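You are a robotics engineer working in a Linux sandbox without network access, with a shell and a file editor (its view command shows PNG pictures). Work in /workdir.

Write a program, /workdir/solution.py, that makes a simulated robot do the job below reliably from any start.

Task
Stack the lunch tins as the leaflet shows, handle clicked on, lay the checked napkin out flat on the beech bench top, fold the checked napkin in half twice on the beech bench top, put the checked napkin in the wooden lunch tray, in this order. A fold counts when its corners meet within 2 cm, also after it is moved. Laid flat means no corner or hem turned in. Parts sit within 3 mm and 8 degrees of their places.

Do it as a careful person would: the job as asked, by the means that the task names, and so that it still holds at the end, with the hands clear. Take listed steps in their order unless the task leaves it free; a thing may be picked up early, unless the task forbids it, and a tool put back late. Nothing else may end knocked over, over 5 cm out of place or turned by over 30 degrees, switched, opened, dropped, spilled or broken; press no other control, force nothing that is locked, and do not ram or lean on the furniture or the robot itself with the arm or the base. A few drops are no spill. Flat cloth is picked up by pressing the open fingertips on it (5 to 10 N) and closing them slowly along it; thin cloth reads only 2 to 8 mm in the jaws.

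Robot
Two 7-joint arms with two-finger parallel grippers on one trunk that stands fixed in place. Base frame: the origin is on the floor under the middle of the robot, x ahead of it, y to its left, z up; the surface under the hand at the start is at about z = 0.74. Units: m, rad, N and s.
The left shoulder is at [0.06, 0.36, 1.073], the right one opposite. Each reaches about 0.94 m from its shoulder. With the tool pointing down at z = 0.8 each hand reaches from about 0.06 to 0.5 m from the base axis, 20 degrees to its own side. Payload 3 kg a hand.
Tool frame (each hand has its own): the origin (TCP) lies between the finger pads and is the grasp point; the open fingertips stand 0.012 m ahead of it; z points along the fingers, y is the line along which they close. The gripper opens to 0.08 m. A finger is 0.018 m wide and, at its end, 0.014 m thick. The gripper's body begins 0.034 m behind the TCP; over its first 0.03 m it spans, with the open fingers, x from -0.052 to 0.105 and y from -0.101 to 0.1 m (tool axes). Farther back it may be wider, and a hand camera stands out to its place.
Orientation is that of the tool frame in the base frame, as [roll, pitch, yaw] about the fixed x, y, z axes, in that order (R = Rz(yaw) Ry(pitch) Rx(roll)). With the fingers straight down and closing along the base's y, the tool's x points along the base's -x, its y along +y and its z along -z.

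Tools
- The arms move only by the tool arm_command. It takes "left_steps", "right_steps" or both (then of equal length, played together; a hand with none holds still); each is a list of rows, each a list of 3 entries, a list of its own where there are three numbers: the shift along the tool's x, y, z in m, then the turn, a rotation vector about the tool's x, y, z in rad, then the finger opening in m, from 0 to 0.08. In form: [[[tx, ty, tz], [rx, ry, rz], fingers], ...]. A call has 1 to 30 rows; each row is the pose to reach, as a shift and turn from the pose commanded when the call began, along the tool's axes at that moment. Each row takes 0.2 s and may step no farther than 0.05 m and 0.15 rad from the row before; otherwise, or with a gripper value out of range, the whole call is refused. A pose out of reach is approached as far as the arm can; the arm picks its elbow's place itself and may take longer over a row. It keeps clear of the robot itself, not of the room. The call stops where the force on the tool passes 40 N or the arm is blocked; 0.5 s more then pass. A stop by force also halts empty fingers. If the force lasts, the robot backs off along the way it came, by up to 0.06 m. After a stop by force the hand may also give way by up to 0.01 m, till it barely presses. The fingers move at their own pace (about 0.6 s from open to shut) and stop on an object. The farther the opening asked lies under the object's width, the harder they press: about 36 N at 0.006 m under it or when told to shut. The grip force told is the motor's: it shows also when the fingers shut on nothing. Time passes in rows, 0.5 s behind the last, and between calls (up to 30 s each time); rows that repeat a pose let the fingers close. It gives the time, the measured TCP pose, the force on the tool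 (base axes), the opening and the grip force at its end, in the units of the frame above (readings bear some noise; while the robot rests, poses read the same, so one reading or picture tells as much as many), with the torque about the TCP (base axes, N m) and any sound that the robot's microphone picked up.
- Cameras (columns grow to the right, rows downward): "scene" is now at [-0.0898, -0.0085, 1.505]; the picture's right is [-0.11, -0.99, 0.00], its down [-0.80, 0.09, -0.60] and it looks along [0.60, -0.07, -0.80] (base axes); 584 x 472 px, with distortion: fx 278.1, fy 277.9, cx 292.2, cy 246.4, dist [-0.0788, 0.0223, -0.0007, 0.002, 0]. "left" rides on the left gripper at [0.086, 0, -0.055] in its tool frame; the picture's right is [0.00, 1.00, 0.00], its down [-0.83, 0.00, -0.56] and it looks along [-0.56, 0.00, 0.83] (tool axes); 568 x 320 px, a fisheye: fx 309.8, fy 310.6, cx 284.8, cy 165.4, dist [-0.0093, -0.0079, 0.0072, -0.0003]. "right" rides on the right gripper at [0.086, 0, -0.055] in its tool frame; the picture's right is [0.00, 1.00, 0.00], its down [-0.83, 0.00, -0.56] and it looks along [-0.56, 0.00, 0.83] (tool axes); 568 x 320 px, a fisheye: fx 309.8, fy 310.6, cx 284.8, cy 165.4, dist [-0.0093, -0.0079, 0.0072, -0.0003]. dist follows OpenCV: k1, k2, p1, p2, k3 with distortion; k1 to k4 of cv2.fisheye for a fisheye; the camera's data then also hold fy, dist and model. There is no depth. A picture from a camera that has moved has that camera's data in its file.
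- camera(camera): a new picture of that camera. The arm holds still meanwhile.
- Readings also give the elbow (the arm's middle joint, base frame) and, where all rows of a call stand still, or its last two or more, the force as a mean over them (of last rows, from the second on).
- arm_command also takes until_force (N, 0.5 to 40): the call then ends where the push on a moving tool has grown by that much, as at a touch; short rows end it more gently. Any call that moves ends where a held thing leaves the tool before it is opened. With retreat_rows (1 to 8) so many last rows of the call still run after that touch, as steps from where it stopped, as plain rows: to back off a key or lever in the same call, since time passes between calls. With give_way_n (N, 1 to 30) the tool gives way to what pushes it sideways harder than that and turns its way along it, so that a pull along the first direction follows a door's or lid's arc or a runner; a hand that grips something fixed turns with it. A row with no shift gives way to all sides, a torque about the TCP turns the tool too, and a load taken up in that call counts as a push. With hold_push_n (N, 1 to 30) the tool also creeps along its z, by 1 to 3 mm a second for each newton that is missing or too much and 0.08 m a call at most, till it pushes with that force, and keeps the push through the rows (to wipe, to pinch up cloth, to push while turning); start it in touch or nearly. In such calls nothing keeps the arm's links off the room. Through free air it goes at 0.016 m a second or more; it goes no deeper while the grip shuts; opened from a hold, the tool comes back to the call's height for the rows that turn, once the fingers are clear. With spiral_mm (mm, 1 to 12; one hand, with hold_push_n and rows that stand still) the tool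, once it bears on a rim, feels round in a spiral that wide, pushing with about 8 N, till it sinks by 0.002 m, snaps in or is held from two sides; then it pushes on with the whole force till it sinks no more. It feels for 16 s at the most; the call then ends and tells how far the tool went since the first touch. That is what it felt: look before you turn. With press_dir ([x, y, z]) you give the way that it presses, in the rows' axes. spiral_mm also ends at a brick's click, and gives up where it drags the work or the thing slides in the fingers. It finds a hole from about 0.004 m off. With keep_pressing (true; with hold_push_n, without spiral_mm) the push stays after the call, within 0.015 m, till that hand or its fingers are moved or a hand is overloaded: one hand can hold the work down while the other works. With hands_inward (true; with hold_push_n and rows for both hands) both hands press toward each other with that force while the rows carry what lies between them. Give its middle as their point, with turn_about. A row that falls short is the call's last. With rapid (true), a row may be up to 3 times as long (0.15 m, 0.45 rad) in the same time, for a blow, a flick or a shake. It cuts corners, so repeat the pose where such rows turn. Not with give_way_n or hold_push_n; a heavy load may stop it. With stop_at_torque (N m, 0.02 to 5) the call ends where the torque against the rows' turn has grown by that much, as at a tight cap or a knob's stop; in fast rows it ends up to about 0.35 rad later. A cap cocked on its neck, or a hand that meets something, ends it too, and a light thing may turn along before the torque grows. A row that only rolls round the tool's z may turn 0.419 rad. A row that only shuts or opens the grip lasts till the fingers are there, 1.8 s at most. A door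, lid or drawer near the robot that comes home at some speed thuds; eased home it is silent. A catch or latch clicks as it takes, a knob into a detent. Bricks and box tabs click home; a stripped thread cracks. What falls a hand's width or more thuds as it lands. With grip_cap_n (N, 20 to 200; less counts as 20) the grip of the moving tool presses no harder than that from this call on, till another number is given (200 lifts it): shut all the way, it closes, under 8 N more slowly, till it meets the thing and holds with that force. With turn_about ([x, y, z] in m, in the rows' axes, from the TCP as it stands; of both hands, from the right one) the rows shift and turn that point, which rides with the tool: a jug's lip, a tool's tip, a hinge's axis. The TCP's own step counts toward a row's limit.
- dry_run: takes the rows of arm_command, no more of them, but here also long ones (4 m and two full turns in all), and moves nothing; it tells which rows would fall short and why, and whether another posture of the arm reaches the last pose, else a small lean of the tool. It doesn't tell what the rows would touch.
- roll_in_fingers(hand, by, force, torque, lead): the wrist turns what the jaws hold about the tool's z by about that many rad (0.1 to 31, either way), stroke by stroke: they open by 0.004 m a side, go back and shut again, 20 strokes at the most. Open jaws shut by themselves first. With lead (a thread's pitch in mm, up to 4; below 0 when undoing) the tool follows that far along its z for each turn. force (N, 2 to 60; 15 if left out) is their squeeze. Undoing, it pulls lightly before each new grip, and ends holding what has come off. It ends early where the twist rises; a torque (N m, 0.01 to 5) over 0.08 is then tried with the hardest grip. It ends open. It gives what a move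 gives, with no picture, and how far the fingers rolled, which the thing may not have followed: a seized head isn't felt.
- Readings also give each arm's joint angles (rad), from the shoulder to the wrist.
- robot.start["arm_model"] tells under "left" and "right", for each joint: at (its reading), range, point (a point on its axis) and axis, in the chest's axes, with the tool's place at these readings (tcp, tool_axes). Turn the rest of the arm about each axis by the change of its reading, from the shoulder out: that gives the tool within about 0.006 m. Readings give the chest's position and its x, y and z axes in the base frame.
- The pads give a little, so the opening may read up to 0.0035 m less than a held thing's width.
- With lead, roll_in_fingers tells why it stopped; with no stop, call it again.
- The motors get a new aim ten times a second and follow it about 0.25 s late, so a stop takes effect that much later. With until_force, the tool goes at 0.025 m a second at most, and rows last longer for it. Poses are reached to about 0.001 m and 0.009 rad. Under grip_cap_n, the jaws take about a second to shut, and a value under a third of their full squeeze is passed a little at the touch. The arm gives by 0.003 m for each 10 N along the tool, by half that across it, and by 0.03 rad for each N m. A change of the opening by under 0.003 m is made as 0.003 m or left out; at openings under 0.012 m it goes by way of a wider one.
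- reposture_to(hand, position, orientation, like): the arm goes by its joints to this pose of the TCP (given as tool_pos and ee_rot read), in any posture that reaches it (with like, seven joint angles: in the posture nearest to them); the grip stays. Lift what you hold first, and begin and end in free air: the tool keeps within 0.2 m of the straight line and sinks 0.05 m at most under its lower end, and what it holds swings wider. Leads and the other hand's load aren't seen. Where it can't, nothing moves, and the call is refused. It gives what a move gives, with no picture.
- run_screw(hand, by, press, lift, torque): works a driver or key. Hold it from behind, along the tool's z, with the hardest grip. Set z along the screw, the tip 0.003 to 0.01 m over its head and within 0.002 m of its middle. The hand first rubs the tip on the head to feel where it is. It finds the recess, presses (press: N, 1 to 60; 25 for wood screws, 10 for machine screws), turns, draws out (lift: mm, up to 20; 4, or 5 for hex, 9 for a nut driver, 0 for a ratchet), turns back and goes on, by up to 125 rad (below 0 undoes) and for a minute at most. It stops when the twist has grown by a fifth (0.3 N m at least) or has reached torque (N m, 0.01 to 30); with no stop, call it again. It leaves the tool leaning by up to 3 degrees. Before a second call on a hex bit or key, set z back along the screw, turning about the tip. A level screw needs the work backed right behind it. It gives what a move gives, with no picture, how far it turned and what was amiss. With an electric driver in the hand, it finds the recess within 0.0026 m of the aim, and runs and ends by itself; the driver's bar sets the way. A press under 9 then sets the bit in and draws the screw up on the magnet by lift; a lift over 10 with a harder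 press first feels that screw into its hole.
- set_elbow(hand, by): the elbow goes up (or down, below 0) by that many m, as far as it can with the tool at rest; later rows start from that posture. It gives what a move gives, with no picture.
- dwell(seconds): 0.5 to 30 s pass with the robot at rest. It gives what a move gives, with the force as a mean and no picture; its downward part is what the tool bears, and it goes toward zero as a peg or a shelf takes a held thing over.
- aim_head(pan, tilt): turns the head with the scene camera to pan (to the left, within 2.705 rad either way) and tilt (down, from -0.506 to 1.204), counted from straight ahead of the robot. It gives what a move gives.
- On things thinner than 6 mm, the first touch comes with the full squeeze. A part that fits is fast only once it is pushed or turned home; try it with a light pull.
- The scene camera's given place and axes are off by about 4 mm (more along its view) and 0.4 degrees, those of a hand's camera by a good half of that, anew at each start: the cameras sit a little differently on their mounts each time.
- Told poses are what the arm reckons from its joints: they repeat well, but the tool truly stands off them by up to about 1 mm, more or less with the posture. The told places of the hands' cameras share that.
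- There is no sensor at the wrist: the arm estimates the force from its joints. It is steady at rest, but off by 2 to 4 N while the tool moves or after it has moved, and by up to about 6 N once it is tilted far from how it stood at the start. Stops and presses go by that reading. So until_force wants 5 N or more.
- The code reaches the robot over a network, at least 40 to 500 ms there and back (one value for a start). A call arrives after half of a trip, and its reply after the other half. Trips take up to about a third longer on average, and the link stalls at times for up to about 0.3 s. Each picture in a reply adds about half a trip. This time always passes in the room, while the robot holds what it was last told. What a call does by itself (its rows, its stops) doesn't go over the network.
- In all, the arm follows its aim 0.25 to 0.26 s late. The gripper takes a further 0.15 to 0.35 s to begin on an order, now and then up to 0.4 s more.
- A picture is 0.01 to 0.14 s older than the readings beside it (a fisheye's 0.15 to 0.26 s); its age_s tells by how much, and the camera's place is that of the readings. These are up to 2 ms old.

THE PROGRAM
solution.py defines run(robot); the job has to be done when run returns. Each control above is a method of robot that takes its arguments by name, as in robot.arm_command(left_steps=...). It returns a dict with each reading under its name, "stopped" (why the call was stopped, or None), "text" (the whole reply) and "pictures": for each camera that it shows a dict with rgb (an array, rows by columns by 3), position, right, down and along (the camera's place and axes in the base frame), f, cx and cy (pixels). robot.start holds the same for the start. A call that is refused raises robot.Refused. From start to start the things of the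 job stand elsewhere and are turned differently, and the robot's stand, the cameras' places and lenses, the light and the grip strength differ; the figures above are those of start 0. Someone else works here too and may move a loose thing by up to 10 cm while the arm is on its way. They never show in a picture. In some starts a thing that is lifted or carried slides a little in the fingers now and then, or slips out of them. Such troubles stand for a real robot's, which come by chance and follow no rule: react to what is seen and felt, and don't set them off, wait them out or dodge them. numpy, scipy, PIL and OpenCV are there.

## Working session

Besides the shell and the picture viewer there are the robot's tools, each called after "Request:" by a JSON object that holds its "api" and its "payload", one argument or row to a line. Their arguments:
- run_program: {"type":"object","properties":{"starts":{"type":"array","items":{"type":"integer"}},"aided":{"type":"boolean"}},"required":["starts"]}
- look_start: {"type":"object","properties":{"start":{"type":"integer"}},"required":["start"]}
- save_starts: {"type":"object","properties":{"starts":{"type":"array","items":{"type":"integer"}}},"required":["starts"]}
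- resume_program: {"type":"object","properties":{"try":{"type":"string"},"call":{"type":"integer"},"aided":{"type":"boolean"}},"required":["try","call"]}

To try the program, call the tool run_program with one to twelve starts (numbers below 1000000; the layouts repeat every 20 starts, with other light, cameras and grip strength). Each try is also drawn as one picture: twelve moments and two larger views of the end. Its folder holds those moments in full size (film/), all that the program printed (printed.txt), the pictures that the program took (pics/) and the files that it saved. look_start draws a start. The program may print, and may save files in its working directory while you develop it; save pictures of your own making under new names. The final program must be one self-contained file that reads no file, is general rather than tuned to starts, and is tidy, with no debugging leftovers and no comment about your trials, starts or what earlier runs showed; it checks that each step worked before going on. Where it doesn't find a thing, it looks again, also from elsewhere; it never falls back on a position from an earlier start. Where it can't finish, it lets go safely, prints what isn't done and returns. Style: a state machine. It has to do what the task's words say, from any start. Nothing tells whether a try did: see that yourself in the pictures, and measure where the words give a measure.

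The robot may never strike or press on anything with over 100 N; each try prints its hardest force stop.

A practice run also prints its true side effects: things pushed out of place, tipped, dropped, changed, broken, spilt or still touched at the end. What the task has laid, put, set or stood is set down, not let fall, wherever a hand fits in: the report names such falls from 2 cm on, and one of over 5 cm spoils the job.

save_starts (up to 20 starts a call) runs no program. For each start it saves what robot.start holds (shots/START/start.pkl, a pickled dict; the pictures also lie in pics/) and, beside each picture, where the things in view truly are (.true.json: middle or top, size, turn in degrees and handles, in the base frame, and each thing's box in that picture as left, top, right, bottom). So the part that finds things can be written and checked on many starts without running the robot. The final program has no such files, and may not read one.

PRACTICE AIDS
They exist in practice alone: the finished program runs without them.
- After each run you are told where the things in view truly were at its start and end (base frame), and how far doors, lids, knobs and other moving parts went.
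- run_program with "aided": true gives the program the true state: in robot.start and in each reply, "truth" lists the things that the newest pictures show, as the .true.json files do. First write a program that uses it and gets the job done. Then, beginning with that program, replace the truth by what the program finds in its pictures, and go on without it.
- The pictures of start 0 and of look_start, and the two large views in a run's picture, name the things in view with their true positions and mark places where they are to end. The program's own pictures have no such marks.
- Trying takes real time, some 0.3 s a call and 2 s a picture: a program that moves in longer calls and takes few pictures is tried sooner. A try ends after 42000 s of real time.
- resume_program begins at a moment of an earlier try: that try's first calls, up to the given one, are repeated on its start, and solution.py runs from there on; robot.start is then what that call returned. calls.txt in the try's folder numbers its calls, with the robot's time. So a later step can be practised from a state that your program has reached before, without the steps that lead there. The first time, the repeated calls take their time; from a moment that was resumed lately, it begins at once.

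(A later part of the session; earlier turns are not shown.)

```bash
cd /workdir && cat dev/p4_partsee.py dev/p5_tins.py dev/x_t2.py dev/dbg.py
```

```text
# ---------------------------------------------------------------- seeing the tins

RODS = np.array([[-0.056, 0.0, 0.0], [0.056, 0.0, 0.0]])
TIN_RADIUS = 0.048
TIN_HEIGHT = 0.045
TIER = 0.04
ROD_TOP = 0.157


@dataclass(frozen=True)
class Frame:
    """Where a part is: the middle of its top, and its axes, with x through its holes or rods and z up."""
    point: np.ndarray
    axes: np.ndarray

    @property
    def yaw(self):
        return bearing(self.axes[:, 0])

    def place(self, points):
        return self.point + np.asarray(points) @ self.axes.T

    def moved(self, shift, rotvec):
        return Frame(self.point + shift, turn(rotvec) @ self.axes)

    def carried(self, before, after):
        """Where it gets to when it is held while the hand goes from one pose to another."""
        swing = after.axes @ before.axes.T
        return Frame(after.point + swing @ (self.point - before.point), swing @ self.axes)


def upright(xy, z, yaw=0.0):
    return Frame(vec(xy, z), turn(UP * yaw))


def ring(centre, radius, width, height, count):
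    """Rows of point, direction, width and height that describe a level ring with an edge on either side."""
    return np.array([vec(centre + radius * vec(heading(a), 0), across(heading(a)), 0, width, height)
                     for a in np.linspace(0, 2 * np.pi, count, endpoint=False)])


def bar(start, end, width, height, count):
    """The same for a straight piece."""
    return np.array([vec(p, unit(np.subtract(end, start)), width, height) for p in np.linspace(start, end, count)])


RIM = ring(-0.001 * UP, 0.0467, 0.0033, 0.0036, 90)
EYELETS = np.vstack([ring(rod - 0.0014 * UP, 0.0055, 0.0038, 0, 24) for rod in RODS])
TIN = np.vstack([RIM, EYELETS])
LID = ring(0, TIN_RADIUS, 0, 0, 90)
SOCKETS = np.vstack([ring(rod, 0.0046, 0.0048, 0, 24) for rod in RODS])
HANDLE = np.vstack([SOCKETS, bar(RODS[0] * 0.8, RODS[1] * 0.8, 0.018, 0, 40)])
STANDING = 0.02, 0.02, 0.004, 1e-5, 1e-5, 0.2
HELD = 0.005, 0.005, 0.005, 0.05, 0.05, 0.05


def rods(rim_height):
    """The carrier's rods above the rim of its topmost tin."""
    top = UP * (ROD_TOP - rim_height)
    return np.vstack([piece for rod in RODS for piece in (bar(rod + 0.004 * UP, rod + top - 0.015 * UP, 0.0055, 0, 24),
                                                          bar(rod + top - 0.011 * UP, rod + top - 0.002 * UP, 0.0038, 0, 8))])


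class Edges:
    """Fits the rings and bars of a part to the edges in a picture."""

    def __init__(self, view):
        self.view = view
        self.image = np.log(cv2.GaussianBlur(view.rgb.astype(np.float32), (0, 0), 0.6) + 20)

    def _profiles(self, shape, frame, offsets):
        """The pieces in view, their normals in the picture, and how well both their edges show at offsets along those."""
        view = self.view
        points, ways = frame.place(shape[:, :3]), shape[:, 3:6] @ frame.axes.T
        sides = np.cross(ways, points - view.place)
        sides /= np.linalg.norm(sides, axis=1, keepdims=True)
        steep = (sides @ frame.axes[:, 2:]) ** 2
        sides *= np.sqrt(shape[:, 6:7] ** 2 * (1 - steep) + shape[:, 7:] ** 2 * steep) / 2
        normals = (view.project(points + 1e-4 * ways) - view.project(points))[:, ::-1] * (-1, 1)
        normals /= np.linalg.norm(normals, axis=1, keepdims=True)
        seen = view.sample(points[None], view.clear)[0] > 0.99
        strengths = []
        for edge in (points + sides, points - sides):
            ends = [np.float32(view.project(edge)[:, None] + (offsets[:, None] + d) * normals[:, None]) for d in (-0.6, 0.6)]
            a, b = (cv2.remap(self.image, uv, None, cv2.INTER_LINEAR, borderMode=cv2.BORDER_REPLICATE) for uv in ends)
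            change = np.linalg.norm(a - b, axis=-1)
            strengths.append(change / (change + 0.25))
        return points[seen], normals[seen], np.mean(strengths, 0)[seen]

    def strength(self, shape, frame, leeway=0.0):
        """How well the shape shows there, from 0 to 1, give or take a few pixels."""
        profiles = self._profiles(shape, frame, np.linspace(-leeway, leeway, 5))[2]
        return float(profiles.max(1).sum() / max(len(profiles), len(shape) / 4))

    def turned(self, shape, frame):
        """The frame turned about its z to where the shape shows best."""
        frames = [frame.moved(0, frame.axes[:, 2] * angle) for angle in np.radians(np.arange(-90, 90, 1.5))]
        return max(frames, key=lambda f: self.strength(shape, f, 1.0))

    def fit(self, shape, frame, doubt, reach=6.0):
        """The frame moved onto the edges nearby; doubt tells how far off its three shifts and three turns may be."""
        moved = np.zeros(6)
        for spread in np.geomspace(reach, 0.7, 14):
            offsets = np.linspace(-2.5, 2.5, 41) * spread
            points, normals, profiles = self._profiles(shape, frame, offsets)
            if not len(points):
                break
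            odds = profiles ** 6 * np.exp(-0.5 * (offsets / spread) ** 2) + 1e-12
            misses = odds @ offsets / odds.sum(1)
            scatter = odds @ offsets ** 2 / odds.sum(1) - misses ** 2
            weights = profiles.max(1) ** 2 / (scatter + 0.3 * spread ** 2 + misses ** 2)
            motions = [np.eye(3)[k] + 0 * points for k in range(3)] + [np.cross(e, points - frame.point) for e in np.eye(3)]
            slopes = np.array([((self.view.project(points + 1e-4 * m) - self.view.project(points)) * normals).sum(1) / 1e-4
                               for m in motions])
            prior = 1 / np.square(doubt)
            step = np.linalg.solve(slopes * weights @ slopes.T + np.diag(prior), slopes * weights @ misses - prior * moved)
            frame, moved = frame.moved(step[:3], step[3:]), moved + step
        return frame


def peaks(plan, score, least, apart):
    """The places where a score is highest in its neighbourhood, the best first."""
    tops = (score > least) & (score == ndimage.maximum_filter(score, round(2 * apart / plan.cell)))
    return plan.xy[tops][np.argsort(-score[tops])][:6]


def circle_kernel(plan, radius):
    steps = np.arange(-round(radius / plan.cell) - 1, round(radius / plan.cell) + 2)
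    return np.uint8(abs(np.hypot(steps[:, None], steps) - radius / plan.cell) < 0.8)


def wall_colour(view, frame):
    """The colour of a tin's wall on the side of the camera."""
    toward = bearing(view.place - frame.point)
    points = [[frame.point + vec(TIN_RADIUS * heading(toward + a), -down) for a in np.linspace(-0.7, 0.7, 12)]
              for down in (0.016, 0.022, 0.028)]
    redness, yellowness = (np.median(c) for c in chroma(view.sample(points).astype(float)))
    return "green" if redness < 0.15 else "red" if redness > 0.8 * yellowness + 0.15 else "yellow"


def find_rims(edges, near, half, z):
    """The dark rims of tins at about a height."""
    plan = Plan(edges.view, near, half, z, 0.0012)
    light = np.log(plan.rgb[..., 0] + 20)
    lines = np.minimum(cv2.morphologyEx(light, cv2.MORPH_BLACKHAT, np.ones((9, 9))), 0.5) * plan.seen
    kernel = circle_kernel(plan, 0.0467)
    score = cv2.filter2D(cv2.dilate(lines, np.ones((3, 3))), -1, kernel / kernel.sum(), borderType=cv2.BORDER_CONSTANT)
    rims = [edges.fit(RIM, upright(xy, z), STANDING, 4) for xy in peaks(plan, score, 0.27, 0.04)]
    return [rim for rim in rims if edges.strength(RIM, rim) > 0.45]


def find_lids(edges, near, half, z):
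    """White discs with a dark knob."""
    plan = Plan(edges.view, near, half, z + 0.014, 0.0012)
    light = cv2.GaussianBlur(np.log(plan.rgb[..., 2] + 20), (0, 0), 2)
    score = (cv2.erode(light, circle_kernel(plan, 0.024)) - light) * plan.seen
    lids = [edges.fit(LID, upright(xy, z), STANDING, 10) for xy in peaks(plan, score, 0.45, 0.04)[:2]]
    return [lid for lid in lids if edges.strength(LID, lid) > 0.55]


def find_handles(edges, near, half, z):
    """Dark red-brown bars of the handle's size."""
    plan = Plan(edges.view, near, half, z - 0.004, 0.0012)
    rgb = cv2.GaussianBlur(plan.rgb, (0, 0), 1.2)
    redness, yellowness = chroma(rgb)
    score = redness - 0.7 * yellowness + cv2.morphologyEx(np.log(rgb[..., 1] + 20), cv2.MORPH_BLACKHAT, np.ones((35, 35)))
    for least in np.median(score[plan.seen]) + np.arange(1.3, 0.15, -0.08):
        labels, count = ndimage.label(plan.opened(plan.closed(plan.seen & (score > least), 0.002), 0.004))
        for patch in (plan.xy[labels == k + 1] for k in range(count)):
            middle, way = fit_line(patch)
            length, width = np.ptp(patch @ way), np.ptp(patch @ across(way))
            if 0.088 < length < 0.11 and 0.013 < width < 0.03 and len(patch) * plan.cell ** 2 > 0.72 * length * width:
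                yield edges.fit(HANDLE, upright(middle, z, bearing(way)), STANDING, 5)


def shows_holes(view, handle):
    """Whether the handle lies with its sockets upward."""
    rings = handle.place(SOCKETS[:, :3]).reshape(2, -1, 3)
    holes = rings + 0.85 * (handle.place(RODS)[:, None] - rings)
    ring_light, hole_light = (view.sample(points)[..., 2] + 20.0 for points in (rings, holes))
    print(np.round(np.percentile(ring_light, 20, axis=1) / hole_light.mean(1),2),end='')
    return (np.percentile(ring_light, 20, axis=1) / hole_light.mean(1)).max() > 1.3


# ---------------------------------------------------------------- stacking the tins

CARRY_Z = 0.97


@dataclass(frozen=True)
class Part:
    """How a part looks and is held; heights count from the level of its frame."""
    name: str
    shape: np.ndarray
    foot: float
    seat: float
    hold: tuple
    opening: float
    thickness: float


YELLOW = Part("yellow", TIN, TIN_HEIGHT, TIER, (0, 0.0467, -0.007), 0.026, 0.0036)
RED = replace(YELLOW, name="red")
COVER = Part("lid", LID, 0.009, 0.004, (0, 0, 0.018), 0.04, 0.014)
GRIP = Part("handle", HANDLE, 0.016, 0.04, (0, 0, -0.001), 0.045, 0.018)


class Tins:
    """Builds the stack on the carrier with the left hand."""

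    def __init__(self, arms, room):
        self.arms, self.room = arms, room
        self.furniture = room.posts
        self.rough = {}
        self.top, self.height = "green", TIER
        self.stack = None

    # ------------------------------------------------------------ looking

    def fly(self, pose):
        """Up to a safe height, across and down."""
        ends = self.arms.pose["left"], pose
        high = [self.outward(p.at_height(max(p.point[2], CARRY_Z))) for p in ends]
        self.arms.go("left", ends[0].shifted(z=0.05 * (ends[0].point[2] < 0.85)), *high, pose)

    @staticmethod
    def outward(pose):
        """The pose moved away from the shoulder as far as the arm needs to be at ease."""
        way = (pose.point - SHOULDER["left"])[:2]
        return pose.shifted(*unit(way) * max(0.34 - np.linalg.norm(way), 0))

    def find(self, edges, name, near, half):
        """The parts of that kind round a place, the nearest first; tins go by colour unless the place is narrow."""
        if name == "lid":
            found = find_lids(edges, near, half + 0.03, BOARD_Z + COVER.foot)
        elif name == "handle":
            found = find_handles(edges, near, half + 0.07, BOARD_Z + GRIP.foot)
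        else:
            stacked = name == self.top
            rims = find_rims(edges, near, half + 0.06, BOARD_Z + (self.height if stacked else TIN_HEIGHT))
            marks = rods(self.height) if stacked else EYELETS
            found = (edges.fit(np.vstack([RIM, marks]), edges.turned(marks, rim), STANDING, 3) for rim in rims
                     if dist(rim.point[:2], near) < half and (half < 0.05 or wall_colour(edges.view, rim) == name))
        for frame in found:
            xy = frame.point[:2]
            if dist(xy, near) < half and np.linalg.norm(self.furniture[:, :2] - xy, axis=1).min(initial=1) > 0.03:
                return frame
        return None

    def search(self, name):
        """Look over the board from one side after another till the part shows."""
        board = self.room.board.centre
        for yaw, back in ((-1.57, 0.19), (-2.6, 0.1), (-0.4, 0.1), (-1.57, 0.05)):
            self.fly(self.outward(Pose(vec(board - heading(yaw) * back + (0.03, 0), 1.07), yaw)))
            edges = Edges(self.arms.look("left"))
            self.rough = {other: self.find(edges, other, board, 0.38) for other in (name, "green", "red", "yellow", "lid")}
            if self.rough[name]:
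                return self.rough[name]
        raise Trouble(f"the {name} part is not to be seen")

    def locate(self, name, viewpoint_for):
        """The part as seen from close by."""
        for _ in range(3):
            rough = self.rough.pop(name, None) or self.search(name)
            self.fly(self.outward(viewpoint_for(rough).but(opening=OPEN)))
            edges = Edges(self.arms.look("left"))
            frame = self.find(edges, name, rough.point[:2], 0.03)
            if frame:
                log('  located', name, frame.point, np.degrees(frame.yaw))
                return frame
        raise Trouble(f"the {name} part does not stay in view")

    def measure_stack(self, part):
        """Look at the stack from where the hand will bring the part, so that the camera's errors cancel."""
        self.stack = self.rough[self.top] = self.locate(self.top, lambda rough: self.grip(part, rough).at_height(0.96))
        ends = self.stack.place(RODS)[:, :2]
        self.room.posts = np.vstack([self.furniture, vec(self.stack.point[:2], TIN_RADIUS, BOARD_Z + self.height + 0.01),
                                     *(vec(end, 0.008, BOARD_Z + ROD_TOP) for end in ends)])

    def in_hand(self, part, expected):
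        """The held part's frame and the picture's edges; the frame is None if the part has slid too far."""
        edges = Edges(self.arms.look("left"))
        shape = part.shape
        if shape is TIN:
            foot = ring(-0.0395 * UP, TIN_RADIUS, 0, 0, 120)
            eye = (edges.view.place - expected.point) @ expected.axes
            shape = np.vstack([TIN, foot[foot[:, :2] @ eye[:2] > TIN_RADIUS ** 2]])
        starts = [expected.moved(expected.axes @ (x, 0, z), np.zeros(3)) for x, z in ((0, 0), (-0.004, 0), (0.004, 0), (0, -0.004), (0, 0.004))]
        held = max((edges.fit(shape, start, HELD, 10) for start in starts), key=lambda frame: edges.strength(shape, frame))
        log('  held', (held.point - expected.point) * 1000, np.degrees(Rotation.from_matrix(held.axes @ expected.axes.T).as_rotvec()), edges.strength(shape, held))
        return held if edges.strength(shape, held) > 0.42 and held.axes[2, 2] > np.cos(0.1) else None

    # ------------------------------------------------------------ moving parts

    def grip(self, part, frame):
        """The pose in which the hand holds a part."""
        yaw = nearest_angle(frame.yaw, -np.pi / 2)
        if part is COVER:
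            yaw = -2.75
        return Pose(upright(frame.point[:2], frame.point[2], yaw).place(part.hold), yaw, part.opening)

    def holds(self, part):
        return abs(self.arms.width("left") - part.thickness) < 0.0015 + 0.15 * part.thickness

    def lower(self, pose, z, force=6):
        """Down till the hand meets something; tells whether it did."""
        return bool(self.arms.play(self.arms.rows({"left": [pose.at_height(z)]}, 0.05), until_force=force))

    def let_go(self, part):
        pose = self.arms.pose["left"].but(opening=part.thickness + 0.016)
        self.arms.play({"left": [pose] * 3})
        self.arms.go("left", pose.shifted(z=0.015), pose.shifted(z=0.05))

    def pick(self, part):
        """Take a part; gives its frame and the pose of the hand that has it, or None."""
        arms = self.arms
        frame = self.locate(part.name, lambda rough: self.grip(part, rough).at_height(0.9))
        floor = BOARD_Z if self.room.board.gap(frame.point[:2]) < 0.008 else BENCH_Z
        grip = self.grip(part, frame).at_height(floor + part.foot + part.hold[2])
        arms.go("left", grip.shifted(z=0.045), grip.shifted(z=0.024))
        if self.lower(grip, grip.point[2], 8) and arms.pose["left"].point[2] > grip.point[2] + 0.004:
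            arms.go("left", grip.shifted(z=0.05))
            return None
        arms.play({"left": [arms.pose["left"].but(opening=0.0)]}, grip_cap_n=60)
        log('  jaws', arms.width("left"), arms.reading["left_joint angles"])
        if not self.holds(part):
            self.let_go(part)
            return None
        pose = arms.measured("left")
        return upright(pose.point[:2], pose.point[2], pose.yaw).moved(-turn(UP * pose.yaw) @ part.hold, np.zeros(3)), pose

    def over_seat(self, part, held):
        """The pose of the hand that puts the held part upright on its seat."""
        pose = self.arms.measured("left")
        twist = 0.0 if part is COVER else nearest_angle(self.stack.yaw - held.yaw, 0)
        lean = np.cross(held.axes[:, 2], UP)[:2]
        goal = pose.but(yaw=pose.yaw + twist, lean=pose.lean + lean, opening=0.0)
        return goal.shifted(*self.stack.point + UP * part.seat - held.carried(pose, goal).point)

    def set_down(self, part, grip):
        self.fly(grip.but(opening=0.0).shifted(z=0.03))
        self.lower(grip.but(opening=0.0), grip.point[2] - 0.01, 8)
        self.let_go(part)

    def add(self, part):
        """One try at putting a part on the stack; tells whether it went home."""
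        arms = self.arms
        if part is not GRIP:
            self.measure_stack(part)
        else:
            self.fly(self.outward(self.grip(part, self.stack).at_height(0.96).but(opening=OPEN)))
            edges = Edges(arms.look("left"))
            shape = np.vstack([ring(COVER.seat * UP, TIN_RADIUS, 0, 0, 90), rods(self.height)])
            old, self.stack = self.stack, edges.fit(shape, self.stack, STANDING, 8)
            log('  stack', (self.stack.point - old.point) * 1000, np.degrees(self.stack.yaw - old.yaw), edges.strength(shape, self.stack))
        picked = self.pick(part)
        if not picked:
            return False
        held, grip = picked
        hover = {"lid": 0.02, "handle": 0.018}.get(part.name, ROD_TOP + 0.02 - self.height - part.seat)
        seat = self.over_seat(part, held)
        self.fly(seat.shifted(z=hover + 0.01))
        if not self.holds(part):
            self.let_go(part)
            return False
        held = self.in_hand(part, held.carried(grip, arms.measured("left")))
        if held is None:
            self.set_down(part, grip)
            return False
        seat = self.over_seat(part, held)
        arms.go("left", seat.shifted(z=hover), seat.shifted(z=hover))
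        self.debug(part, seat)
        self.lower(seat, seat.point[2] - 0.004, 7)
        log('  down', (arms.measured("left").point - seat.point) * 1000, arms.force("left"))
        if part is GRIP:
            self.debug(part, seat)
            arms.play({"left": [arms.pose["left"]] * 8}, hold_push_n=28)
            log('  push', (arms.measured("left").point - seat.point) * 1000, arms.force("left"), arms.reading["text"][-300:])
        self.let_go(part)
        if part.shape is TIN:
            self.rough[part.name] = self.stack
            self.top, self.height = part.name, self.height + TIER
        return True
class TT(Tins):
    def tr(s,*ks):
        T=s.arms.robot.truth
        log('     ',*['%s %s %d/%d'%(k,np.int32(np.round(np.array(t['centre'])*1000)).tolist(),t['yaw'],t['tilt']) for k in ks for n,t in T.items() if k in n and 'prep' not in n and (k!='red' or 'red en' in n)])
    def debug(s,part,seat):
        s.arms.look('left'); s.tr(part.name,'green')
def run(robot):
    robot=Spy(robot); a=Arms(robot)
    robot.aim_head(pan=0.0,tilt=0.9)
    a.follow({h:[Pose(vec(0.45,0.5*SIDE[h],1.15),-0.5*SIDE[h])] for h in HANDS})
    room=find_room(a.look('scene')); log(room.near,room.right,room.board,room.tray); t=TT(a,room)
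    for part in (YELLOW,RED,COVER,GRIP):
        for k in range(2):
            try:
                log('##',part.name,a.reading['t'])
                if t.add(part): break
            except Trouble as e:
                log('TROUBLE',str(e)[:100],[l[:250] for l in a.reading['text'].split('\n') if 'reach' in l],a.reading['left_joint angles'],a.reading['left_tool_pos']); return
        if part is COVER: t.height+=0
    t.fly(t.grip(YELLOW,t.stack).at_height(0.99).but(opening=OPEN)); a.look('left'); t.tr('green','yellow','red','lid','handle'); log(a.reading['t'],a.reading['left_joint angles'],list(a.reading))


# ---- development only
import os, pickle
START=int(os.getcwd().split('start')[-1].split('_')[0]) if 'start' in os.getcwd().split('/')[-1] else 0
def log(*a):
    with open('log.txt','a') as f: print(*[np.round(x,4).tolist() if isinstance(x,(np.ndarray,float)) else x for x in a],file=f)
LIMIT=[1e9]
class Quit(Exception): pass
class Spy:
    def __init__(s,robot):
        s.r=robot; s.start=robot.start; s.Refused=robot.Refused; s.last=robot.start; s.n=0; s.truth={t['name']:t for t in robot.start.get('truth',[])}; s.calls=0; s.cloth=0
    def __getattr__(s,name):
        def call(**k):
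            if s.last.get('t',0)>LIMIT[0]: print('time limit'); raise Quit()
            r=getattr(s.r,name)(**k); s.calls+=1
            if 'hold_push_n' in k and s.cloth: log('   [%d t=%.0f] press'%(s.calls,r['t']),[(h[0],round(r[h+'_gripper_width']*1000,1),round(r[h+'_tool_pos'][2]*1000-740,1),round(r[h+'_wrist_force'][2])) for h in HANDS if h+'_steps' in k])
            if 't' in r: s.last=r
            if r.get('stopped'): log('   [%d t=%.1f] %s'%(s.calls,s.last['t'],r['stopped'][:90]))
            if name=='camera':
                import inspect
                fn=[f.function for f in inspect.stack()[1:6] if not f.function.startswith(('look','<','view','glance'))][0]
                for t in r.get('truth',[]): s.truth[t['name']]=t
                d=dict(r); d['readings']={a:b for a,b in s.last.items() if a not in('pictures','truth')}
                pickle.dump(d,open('%03d_%s.pkl'%(s.calls,fn),'wb'))
                t=next((t for t in r.get('truth',[]) if 'napkin' in t['name']),None)
                if t and s.cloth:
                    c=np.array(t['own_corners']); 
                    log('   [%d t=%.1f] %s open %.2f top %.3f'%(s.calls,s.last['t'],fn,t['lies_open'],t['top_z']),str(np.int32(c*1000-[0,0,741]).tolist()).replace(' ',''))
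            return r
        return call
```

```bash
cd /workdir && cat dev/p6_clothsee.py dev/x_nap.py
```

```text
# ---------------------------------------------------------------- seeing the napkin

NAPKIN = 0.352
CHECKS = 24
CHECK = NAPKIN / CHECKS


@dataclass
class Corner:
    """A point of the napkin's outline; match tells how much the checks there look like one of its own corners."""
    tip: np.ndarray
    inward: np.ndarray
    angle: float
    flaw: float
    match: float = 0.0

    @property
    def grade(self):
        """About 1 for a corner of the napkin that lies flat, below 0.5 for other points."""
        return self.match - 0.8 * abs(self.angle - np.pi / 2) - 40 * max(self.flaw - 0.002, 0)

    def hem(self, side):
        """The direction of the hem that leaves the corner to the left (1) or right (-1) of its middle line."""
        return heading(bearing(self.inward) + side * self.angle / 2)


class Cloth:
    """The napkin as it shows in a plan."""

    def __init__(self, plan):
        self.plan = plan
        redness, yellowness = chroma(cv2.GaussianBlur(plan.rgb, (0, 0), 0.7))
        self.redness = redness
        self.mask = self._segment(redness, yellowness)
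        self.area = self.mask.sum() * plan.cell ** 2
        self.middle = plan.xy[self.mask].mean(0) if self.area else None
        contours, _ = cv2.findContours(self.mask.astype(np.uint8), cv2.RETR_EXTERNAL, cv2.CHAIN_APPROX_NONE)
        self.outline = self._evened(plan.place(contours[0][:, 0, ::-1])) if self.area > 4e-4 else np.zeros((0, 2))
        self.cut = plan.at(plan.grown(~np.pad(plan.seen[1:-1, 1:-1], 1), 0.004), self.outline) > 0
        self.corners = self._corners()

    def _segment(self, redness, yellowness):
        plan = self.plan
        tint = redness - 1.2 * yellowness
        wood = np.percentile(tint[plan.seen], 35) if plan.seen.any() else 0
        red = plan.opened(plan.seen & (tint > wood + 0.55) & (redness > 0.4), 0.0018)
        labels, count = ndimage.label(red)
        sizes = np.bincount(labels.ravel()) * plan.cell ** 2
        squares = red & (sizes < 4 * CHECK ** 2)[labels]
        core = largest_patch(plan.closed(squares, 0.016), squares / sizes[labels])
        if len(np.unique(labels[core & squares])) < 6:
            return np.zeros_like(core)
        core = largest_patch(plan.closed(red & plan.grown(core, 0.03), 0.014), core)
        paleness = np.minimum(redness, 0.3) - 1.2 * yellowness
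        near = plan.grown(core, 1.7 * CHECK)
        around = plan.seen & plan.grown(near, 0.03) & ~near
        white = np.percentile(paleness[core], 25)
        floor = np.percentile(paleness[around], 50) if around.any() else wood
        glare = (plan.rgb[..., 1] > 243) & (redness < 0.06) & ~plan.grown(core, 1.1 * CHECK)
        cloth = plan.seen & near & ~glare & (paleness > white - np.clip(0.42 * (white - floor), 0.06, 0.16))
        cloth = plan.opened(ndimage.binary_fill_holes(cloth | core), 0.003)
        return ndimage.binary_fill_holes(largest_patch(plan.closed(cloth, 0.008), core))

    @staticmethod
    def _evened(outline):
        """The outline with a point every 2 mm."""
        ring = np.vstack([outline, outline[:1]])
        run = np.r_[0, np.cumsum(np.linalg.norm(np.diff(ring, axis=0), axis=1))]
        return np.stack([np.interp(np.arange(0, run[-1], 0.002), run, ring[:, k]) for k in (0, 1)], -1)

    def _corners(self, arm=20):
        """Places where two fairly straight stretches of the outline meet in a point."""
        ring = self.outline
        if len(ring) < 4 * arm:
            return []
        chord = (np.roll(ring, arm, 0) + np.roll(ring, -arm, 0)) / 2
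        sharpness = np.linalg.norm(chord - ring, axis=1) * (self.plan.at(self.mask, (chord + ring) / 2) > 0.5)
        peaks = (sharpness == ndimage.maximum_filter1d(sharpness, arm + 1, mode="wrap")) & (sharpness > 0.014)
        found = []
        for i in np.flatnonzero(peaks):
            if self.cut[(i + np.arange(-arm // 2, arm // 2 + 1)) % len(ring)].any():
                continue
            sides = [ring[(i + way * np.arange(5, arm + 5)) % len(ring)] for way in (-1, 1)]
            lines = [fit_line(side) for side in sides]
            ways = [way * np.sign(way @ (middle - ring[i])) for middle, way in lines]
            tip = crossing(*lines)
            flaw = max(np.abs((side - tip) @ across(way)).max() for side, way in zip(sides, ways))
            if dist(tip, ring[i]) > 0.018:
                tip, flaw = ring[i], flaw + 0.01
            inward = unit(ways[0] + ways[1])
            found.append(Corner(tip, inward, np.arccos(np.clip(ways[0] @ ways[1], -1, 1)), flaw,
                                self._corner_match(tip, inward)))
        return found

    def _likeness(self, points, u, v):
        """Best correlation, over small shifts, of the picture with the checks at check coordinates u and v."""
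        shifts = np.array([[x, y] for x in (-1, 0, 1) for y in (-1, 0, 1)]) * 0.003
        seen = np.minimum(self.plan.at(self.redness, points + shifts[:, None]), 0.8)
        stripes = np.array([((u + i) % 2 < 1) * 1.0 + ((v + j) % 2 < 1) for i in (0, 1) for j in (0, 1)])
        seen, checks = [(m - m.mean(1)[:, None]) / (m.std(1)[:, None] + 1e-6) for m in (seen, stripes ** 2)]
        return (checks @ seen.T / len(u)).max(1)

    def _corner_match(self, tip, inward):
        u, v = np.mgrid[0.25:3:0.5, 0.25:3:0.5].reshape(2, -1)
        ways = [heading(bearing(inward) - np.pi / 4 + twist) for twist in (-0.1, 0, 0.1)]
        return max(self._likeness(tip + CHECK * (np.outer(u, w) + np.outer(v, across(w))), u, v).max() for w in ways)

    def lies_flat_along(self, corner, side):
        """How well the checks show in the strip along one hem of a corner."""
        u, v = np.mgrid[0.25:3.5:0.5, 0.25:2:0.5].reshape(2, -1)
        way = corner.hem(side)
        return self._likeness(corner.tip + CHECK * (np.outer(u, way) - side * np.outer(v, across(way))), u, v).max()

    def bend(self, a, b):
        """How far the outline strays from the straight line between two of its points."""
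        i, j = sorted(int(np.argmin(np.linalg.norm(self.outline - p, axis=1))) for p in (a, b))
        stretches = self.outline[i:j + 1], np.vstack([self.outline[j:], self.outline[:i + 1]])
        return np.abs((min(stretches, key=len) - a) @ across(unit(b - a))).max()

    def hems(self):
        """Pairs of the napkin's own corners that have one hem between them, the neatest first."""
        found = []
        for a, b in combinations([k for k in self.corners if k.grade > 0.35], 2):
            way = unit(b.tip - a.tip)
            same_side = (a.inward @ across(way)) * (b.inward @ across(way)) > 0.2
            if same_side and min(a.inward @ way, -b.inward @ way) > 0.35 and 0.3 < dist(a.tip, b.tip) < 0.37:
                fault = abs(dist(a.tip, b.tip) - NAPKIN) + 0.5 * self.bend(a.tip, b.tip)
                found.append((fault - 0.03 * min(a.grade, b.grade), a, b))
        return [(a, b) for _, a, b in sorted(found, key=lambda entry: entry[0])]

    def quad(self):
        """The corners of the four-sided figure that fits the outline, in order round it, or None."""
        if len(self.outline) < 80 or self.cut.mean() > 0.1:
            return None
        box = cv2.boxPoints(cv2.minAreaRect(self.outline.astype(np.float32))).astype(float)
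        lines = []
        for a, b in zip(box, np.roll(box, -1, 0)):
            along = (self.outline - a) @ unit(b - a) / dist(a, b)
            side = self.outline[(abs(along - 0.5) < 0.4) & (abs((self.outline - a) @ across(unit(b - a))) < 0.035)]
            if len(side) < 15:
                return None
            lines.append(fit_line(side))
        return np.array([crossing(lines[k - 1], lines[k]) for k in range(4)])

    def flatness(self):
        """How well the worst part shows the checks of the open napkin, and how much its worst corner or hem lacks."""
        quad = self.quad()
        if quad is None or self.area < 0.9 * NAPKIN ** 2:
            return 0.0, NAPKIN
        blocks = []
        for i, j in np.mgrid[:CHECKS:4, :CHECKS:4].reshape(2, -1).T:
            u, v = np.mgrid[i + 0.25:i + 4:0.5, j + 0.25:j + 4:0.5].reshape(2, -1)
            s, t = u / CHECKS, v / CHECKS
            blocks.append(self._likeness(np.stack([(1 - s) * (1 - t), s * (1 - t), s * t, (1 - s) * t], -1) @ quad, u, v))
        rim = np.vstack([np.linspace(a, b, 24) for a, b in zip(quad, np.roll(quad, -1, 0))])
        gaps = np.linalg.norm(rim[:, None] - self.outline, axis=-1).min(1)
        return np.min(blocks, 0).max(), gaps.max()

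def true_room(T):
    bx,by=T['beech bench top']['top'][:2]
    sq=lambda n,h:Square(np.array(T[n]['centre'][:2]),nearest_angle(np.radians(T[n]['yaw']),0,np.pi/2),h)
    posts=[[*T['green lunch carrier']['centre'][:2],0.068,0.925],[bx+0.03,by-0.46,0.055,0.765],[bx+0.03,by-0.40,0.055,0.765],[bx+0.11,by-0.43,0.045,0.77]]
    if 'lunch tins leaflet' in T:
        t=T['lunch tins leaflet']
        for k in np.linspace(-0.18,0.18,7): posts.append([*(np.array(t['centre'][:2])+heading(np.radians(t['yaw']))*k),0.04,1.01])
    return Room(bx-0.395,by-0.605,sq('brown prep board',BOARD_HALF),sq('wooden lunch tray',TRAY_HALF),np.array(posts))
def slide(a,room,goal,via):
    wall=lambda s,z,g:Pose(vec(s.centre+heading(s.yaw)*0.1225,z),s.yaw+np.pi/2,g)
    a.travel({'right':wall(room.tray,0.79,0.026)},room); a.go('right',wall(room.tray,0.766,0.026),ease=2)
    a.go('right',wall(room.tray,0.766,0),grip_cap_n=40)
    a.go('right',*[wall(s,0.766,0) for s in via+[goal]],speed=0.15)
    a.go('right',wall(goal,0.766,0.022),wall(goal,0.766,0.022),wall(goal,0.85,0.022)); room.tray=goal
STROKE=0.04*(START%2==0)
RIDGE=START%4==3
ENDS=-1 if START%4==2 or START%8==1 else 1
class Trial(Napkin):
    def lay(s,lay,hands=HANDS,stroke=0.0):
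        if not isinstance(lay,Drape): return Napkin.lay(s,lay,hands,stroke)
        a=s.arms; follow=a.follow; st=lay.stations(); log('drape',lay.middle,lay.way)
        def spy(routes,**k):
            if len(routes['left'])==len(st)-1 and k.get('ease'):
                follow({h:r[:5] for h,r in routes.items()},leeway=0.03); a.look('left'); a.look('right'); log('   hands',[a.pose[h].point for h in HANDS])
                follow({h:r[5:] for h,r in routes.items()},**k); a.look('right'); log('   hands',[a.pose[h].point for h in HANDS])
            else: follow(routes,**k)
        a.follow=spy
        try: Napkin.lay(s,lay,hands,stroke)
        finally: a.follow=follow
    def fold_twice(s):
        if not RIDGE: return Napkin.fold_twice(s)
        a=s.arms; quad=s.quad; along=quad[1]+quad[2]-quad[0]-quad[3]; angle=nearest_angle(bearing(across(along)),1.3)
        a.travel(pair(quad.mean(0),angle,0.25,0.92,0.08,CLOSE_PITCH),s.room)
        grips=pair(quad.mean(0),angle,CLOSE_SPAN,BENCH_Z+FINGERTIP+0.0057,0.08,CLOSE_PITCH)
        a.follow({h:[g.shifted(z=0.085),g.shifted(z=0.03),g.shifted(z=0.011),g] for h,g in grips.items()},ease=3)
        a.play({h:[g]*5+[g.but(opening=0.08*(1-k/10)) for k in range(1,9)]+[g.but(opening=0)]*5 for h,g in grips.items()},hold_push_n=14,grip_cap_n=25)
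        a.play(a.rows({h:[a.pose[h].but(opening=0.0).shifted(z=z) for z in (0.015,0.04)] for h in HANDS},0.13))
        log('  ridge w',[a.width(h) for h in HANDS])
        lay=s.plan_lay(Lay(s.site+(0,0.15),np.radians(85),1,CLOSE_SPAN,0.155,CLOSE_PITCH),NAPKIN/2,[1],0.2); s.lay(lay); s.spine=lay.way
        s.part_hands(); s.folded(NAPKIN/2,NAPKIN/2)
def run(robot):
    LIMIT[0]=290
    try: run1(robot)
    except Quit: pass
def run1(robot):
    robot=Spy(robot); a=Arms(robot); room=true_room(robot.truth); N=Trial(a,room); home=room.tray
    park=Square(vec(room.near+0.185,room.right+0.135),0.0,TRAY_HALF)
    a.go('left',N.rest); slide(a,room,park,[]); robot.cloth=1; log('site',N.site,'stroke',STROKE,'ridge',RIDGE,'ends',ENDS)
    for n in range(4):
        try:
            if a.reading['t']>220: break
            c=N.flatten(); log('FLAT'); N.fold_once(c); log('FOLD1')
            try: N.fold_twice(); log('FOLD2')
            except Trouble as e:
                if 'neat' not in str(e): raise
                log('FOLD2 not neat'); break
            g=N.tray_place(); log('tray',g.centre); slide(a,room,g,[replace(g,centre=vec(park.centre[0],g.centre[1]))])
            N.put_in_tray(); log('IN')
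            slide(a,room,home,[replace(g,centre=vec(home.centre[0],g.centre[1]))]); N.look(home.centre,0.35); print('done'); return
        except Trouble as e:
            log('TROUBLE',str(e)[:100],[l[:150] for l in a.reading['text'].split('\n') if 'reach' in l])
            try: N.let_go()
            except Trouble as e: log('TROUBLE2',str(e)[:100]); break
            if room.tray is not park: break
    print('not done')
```

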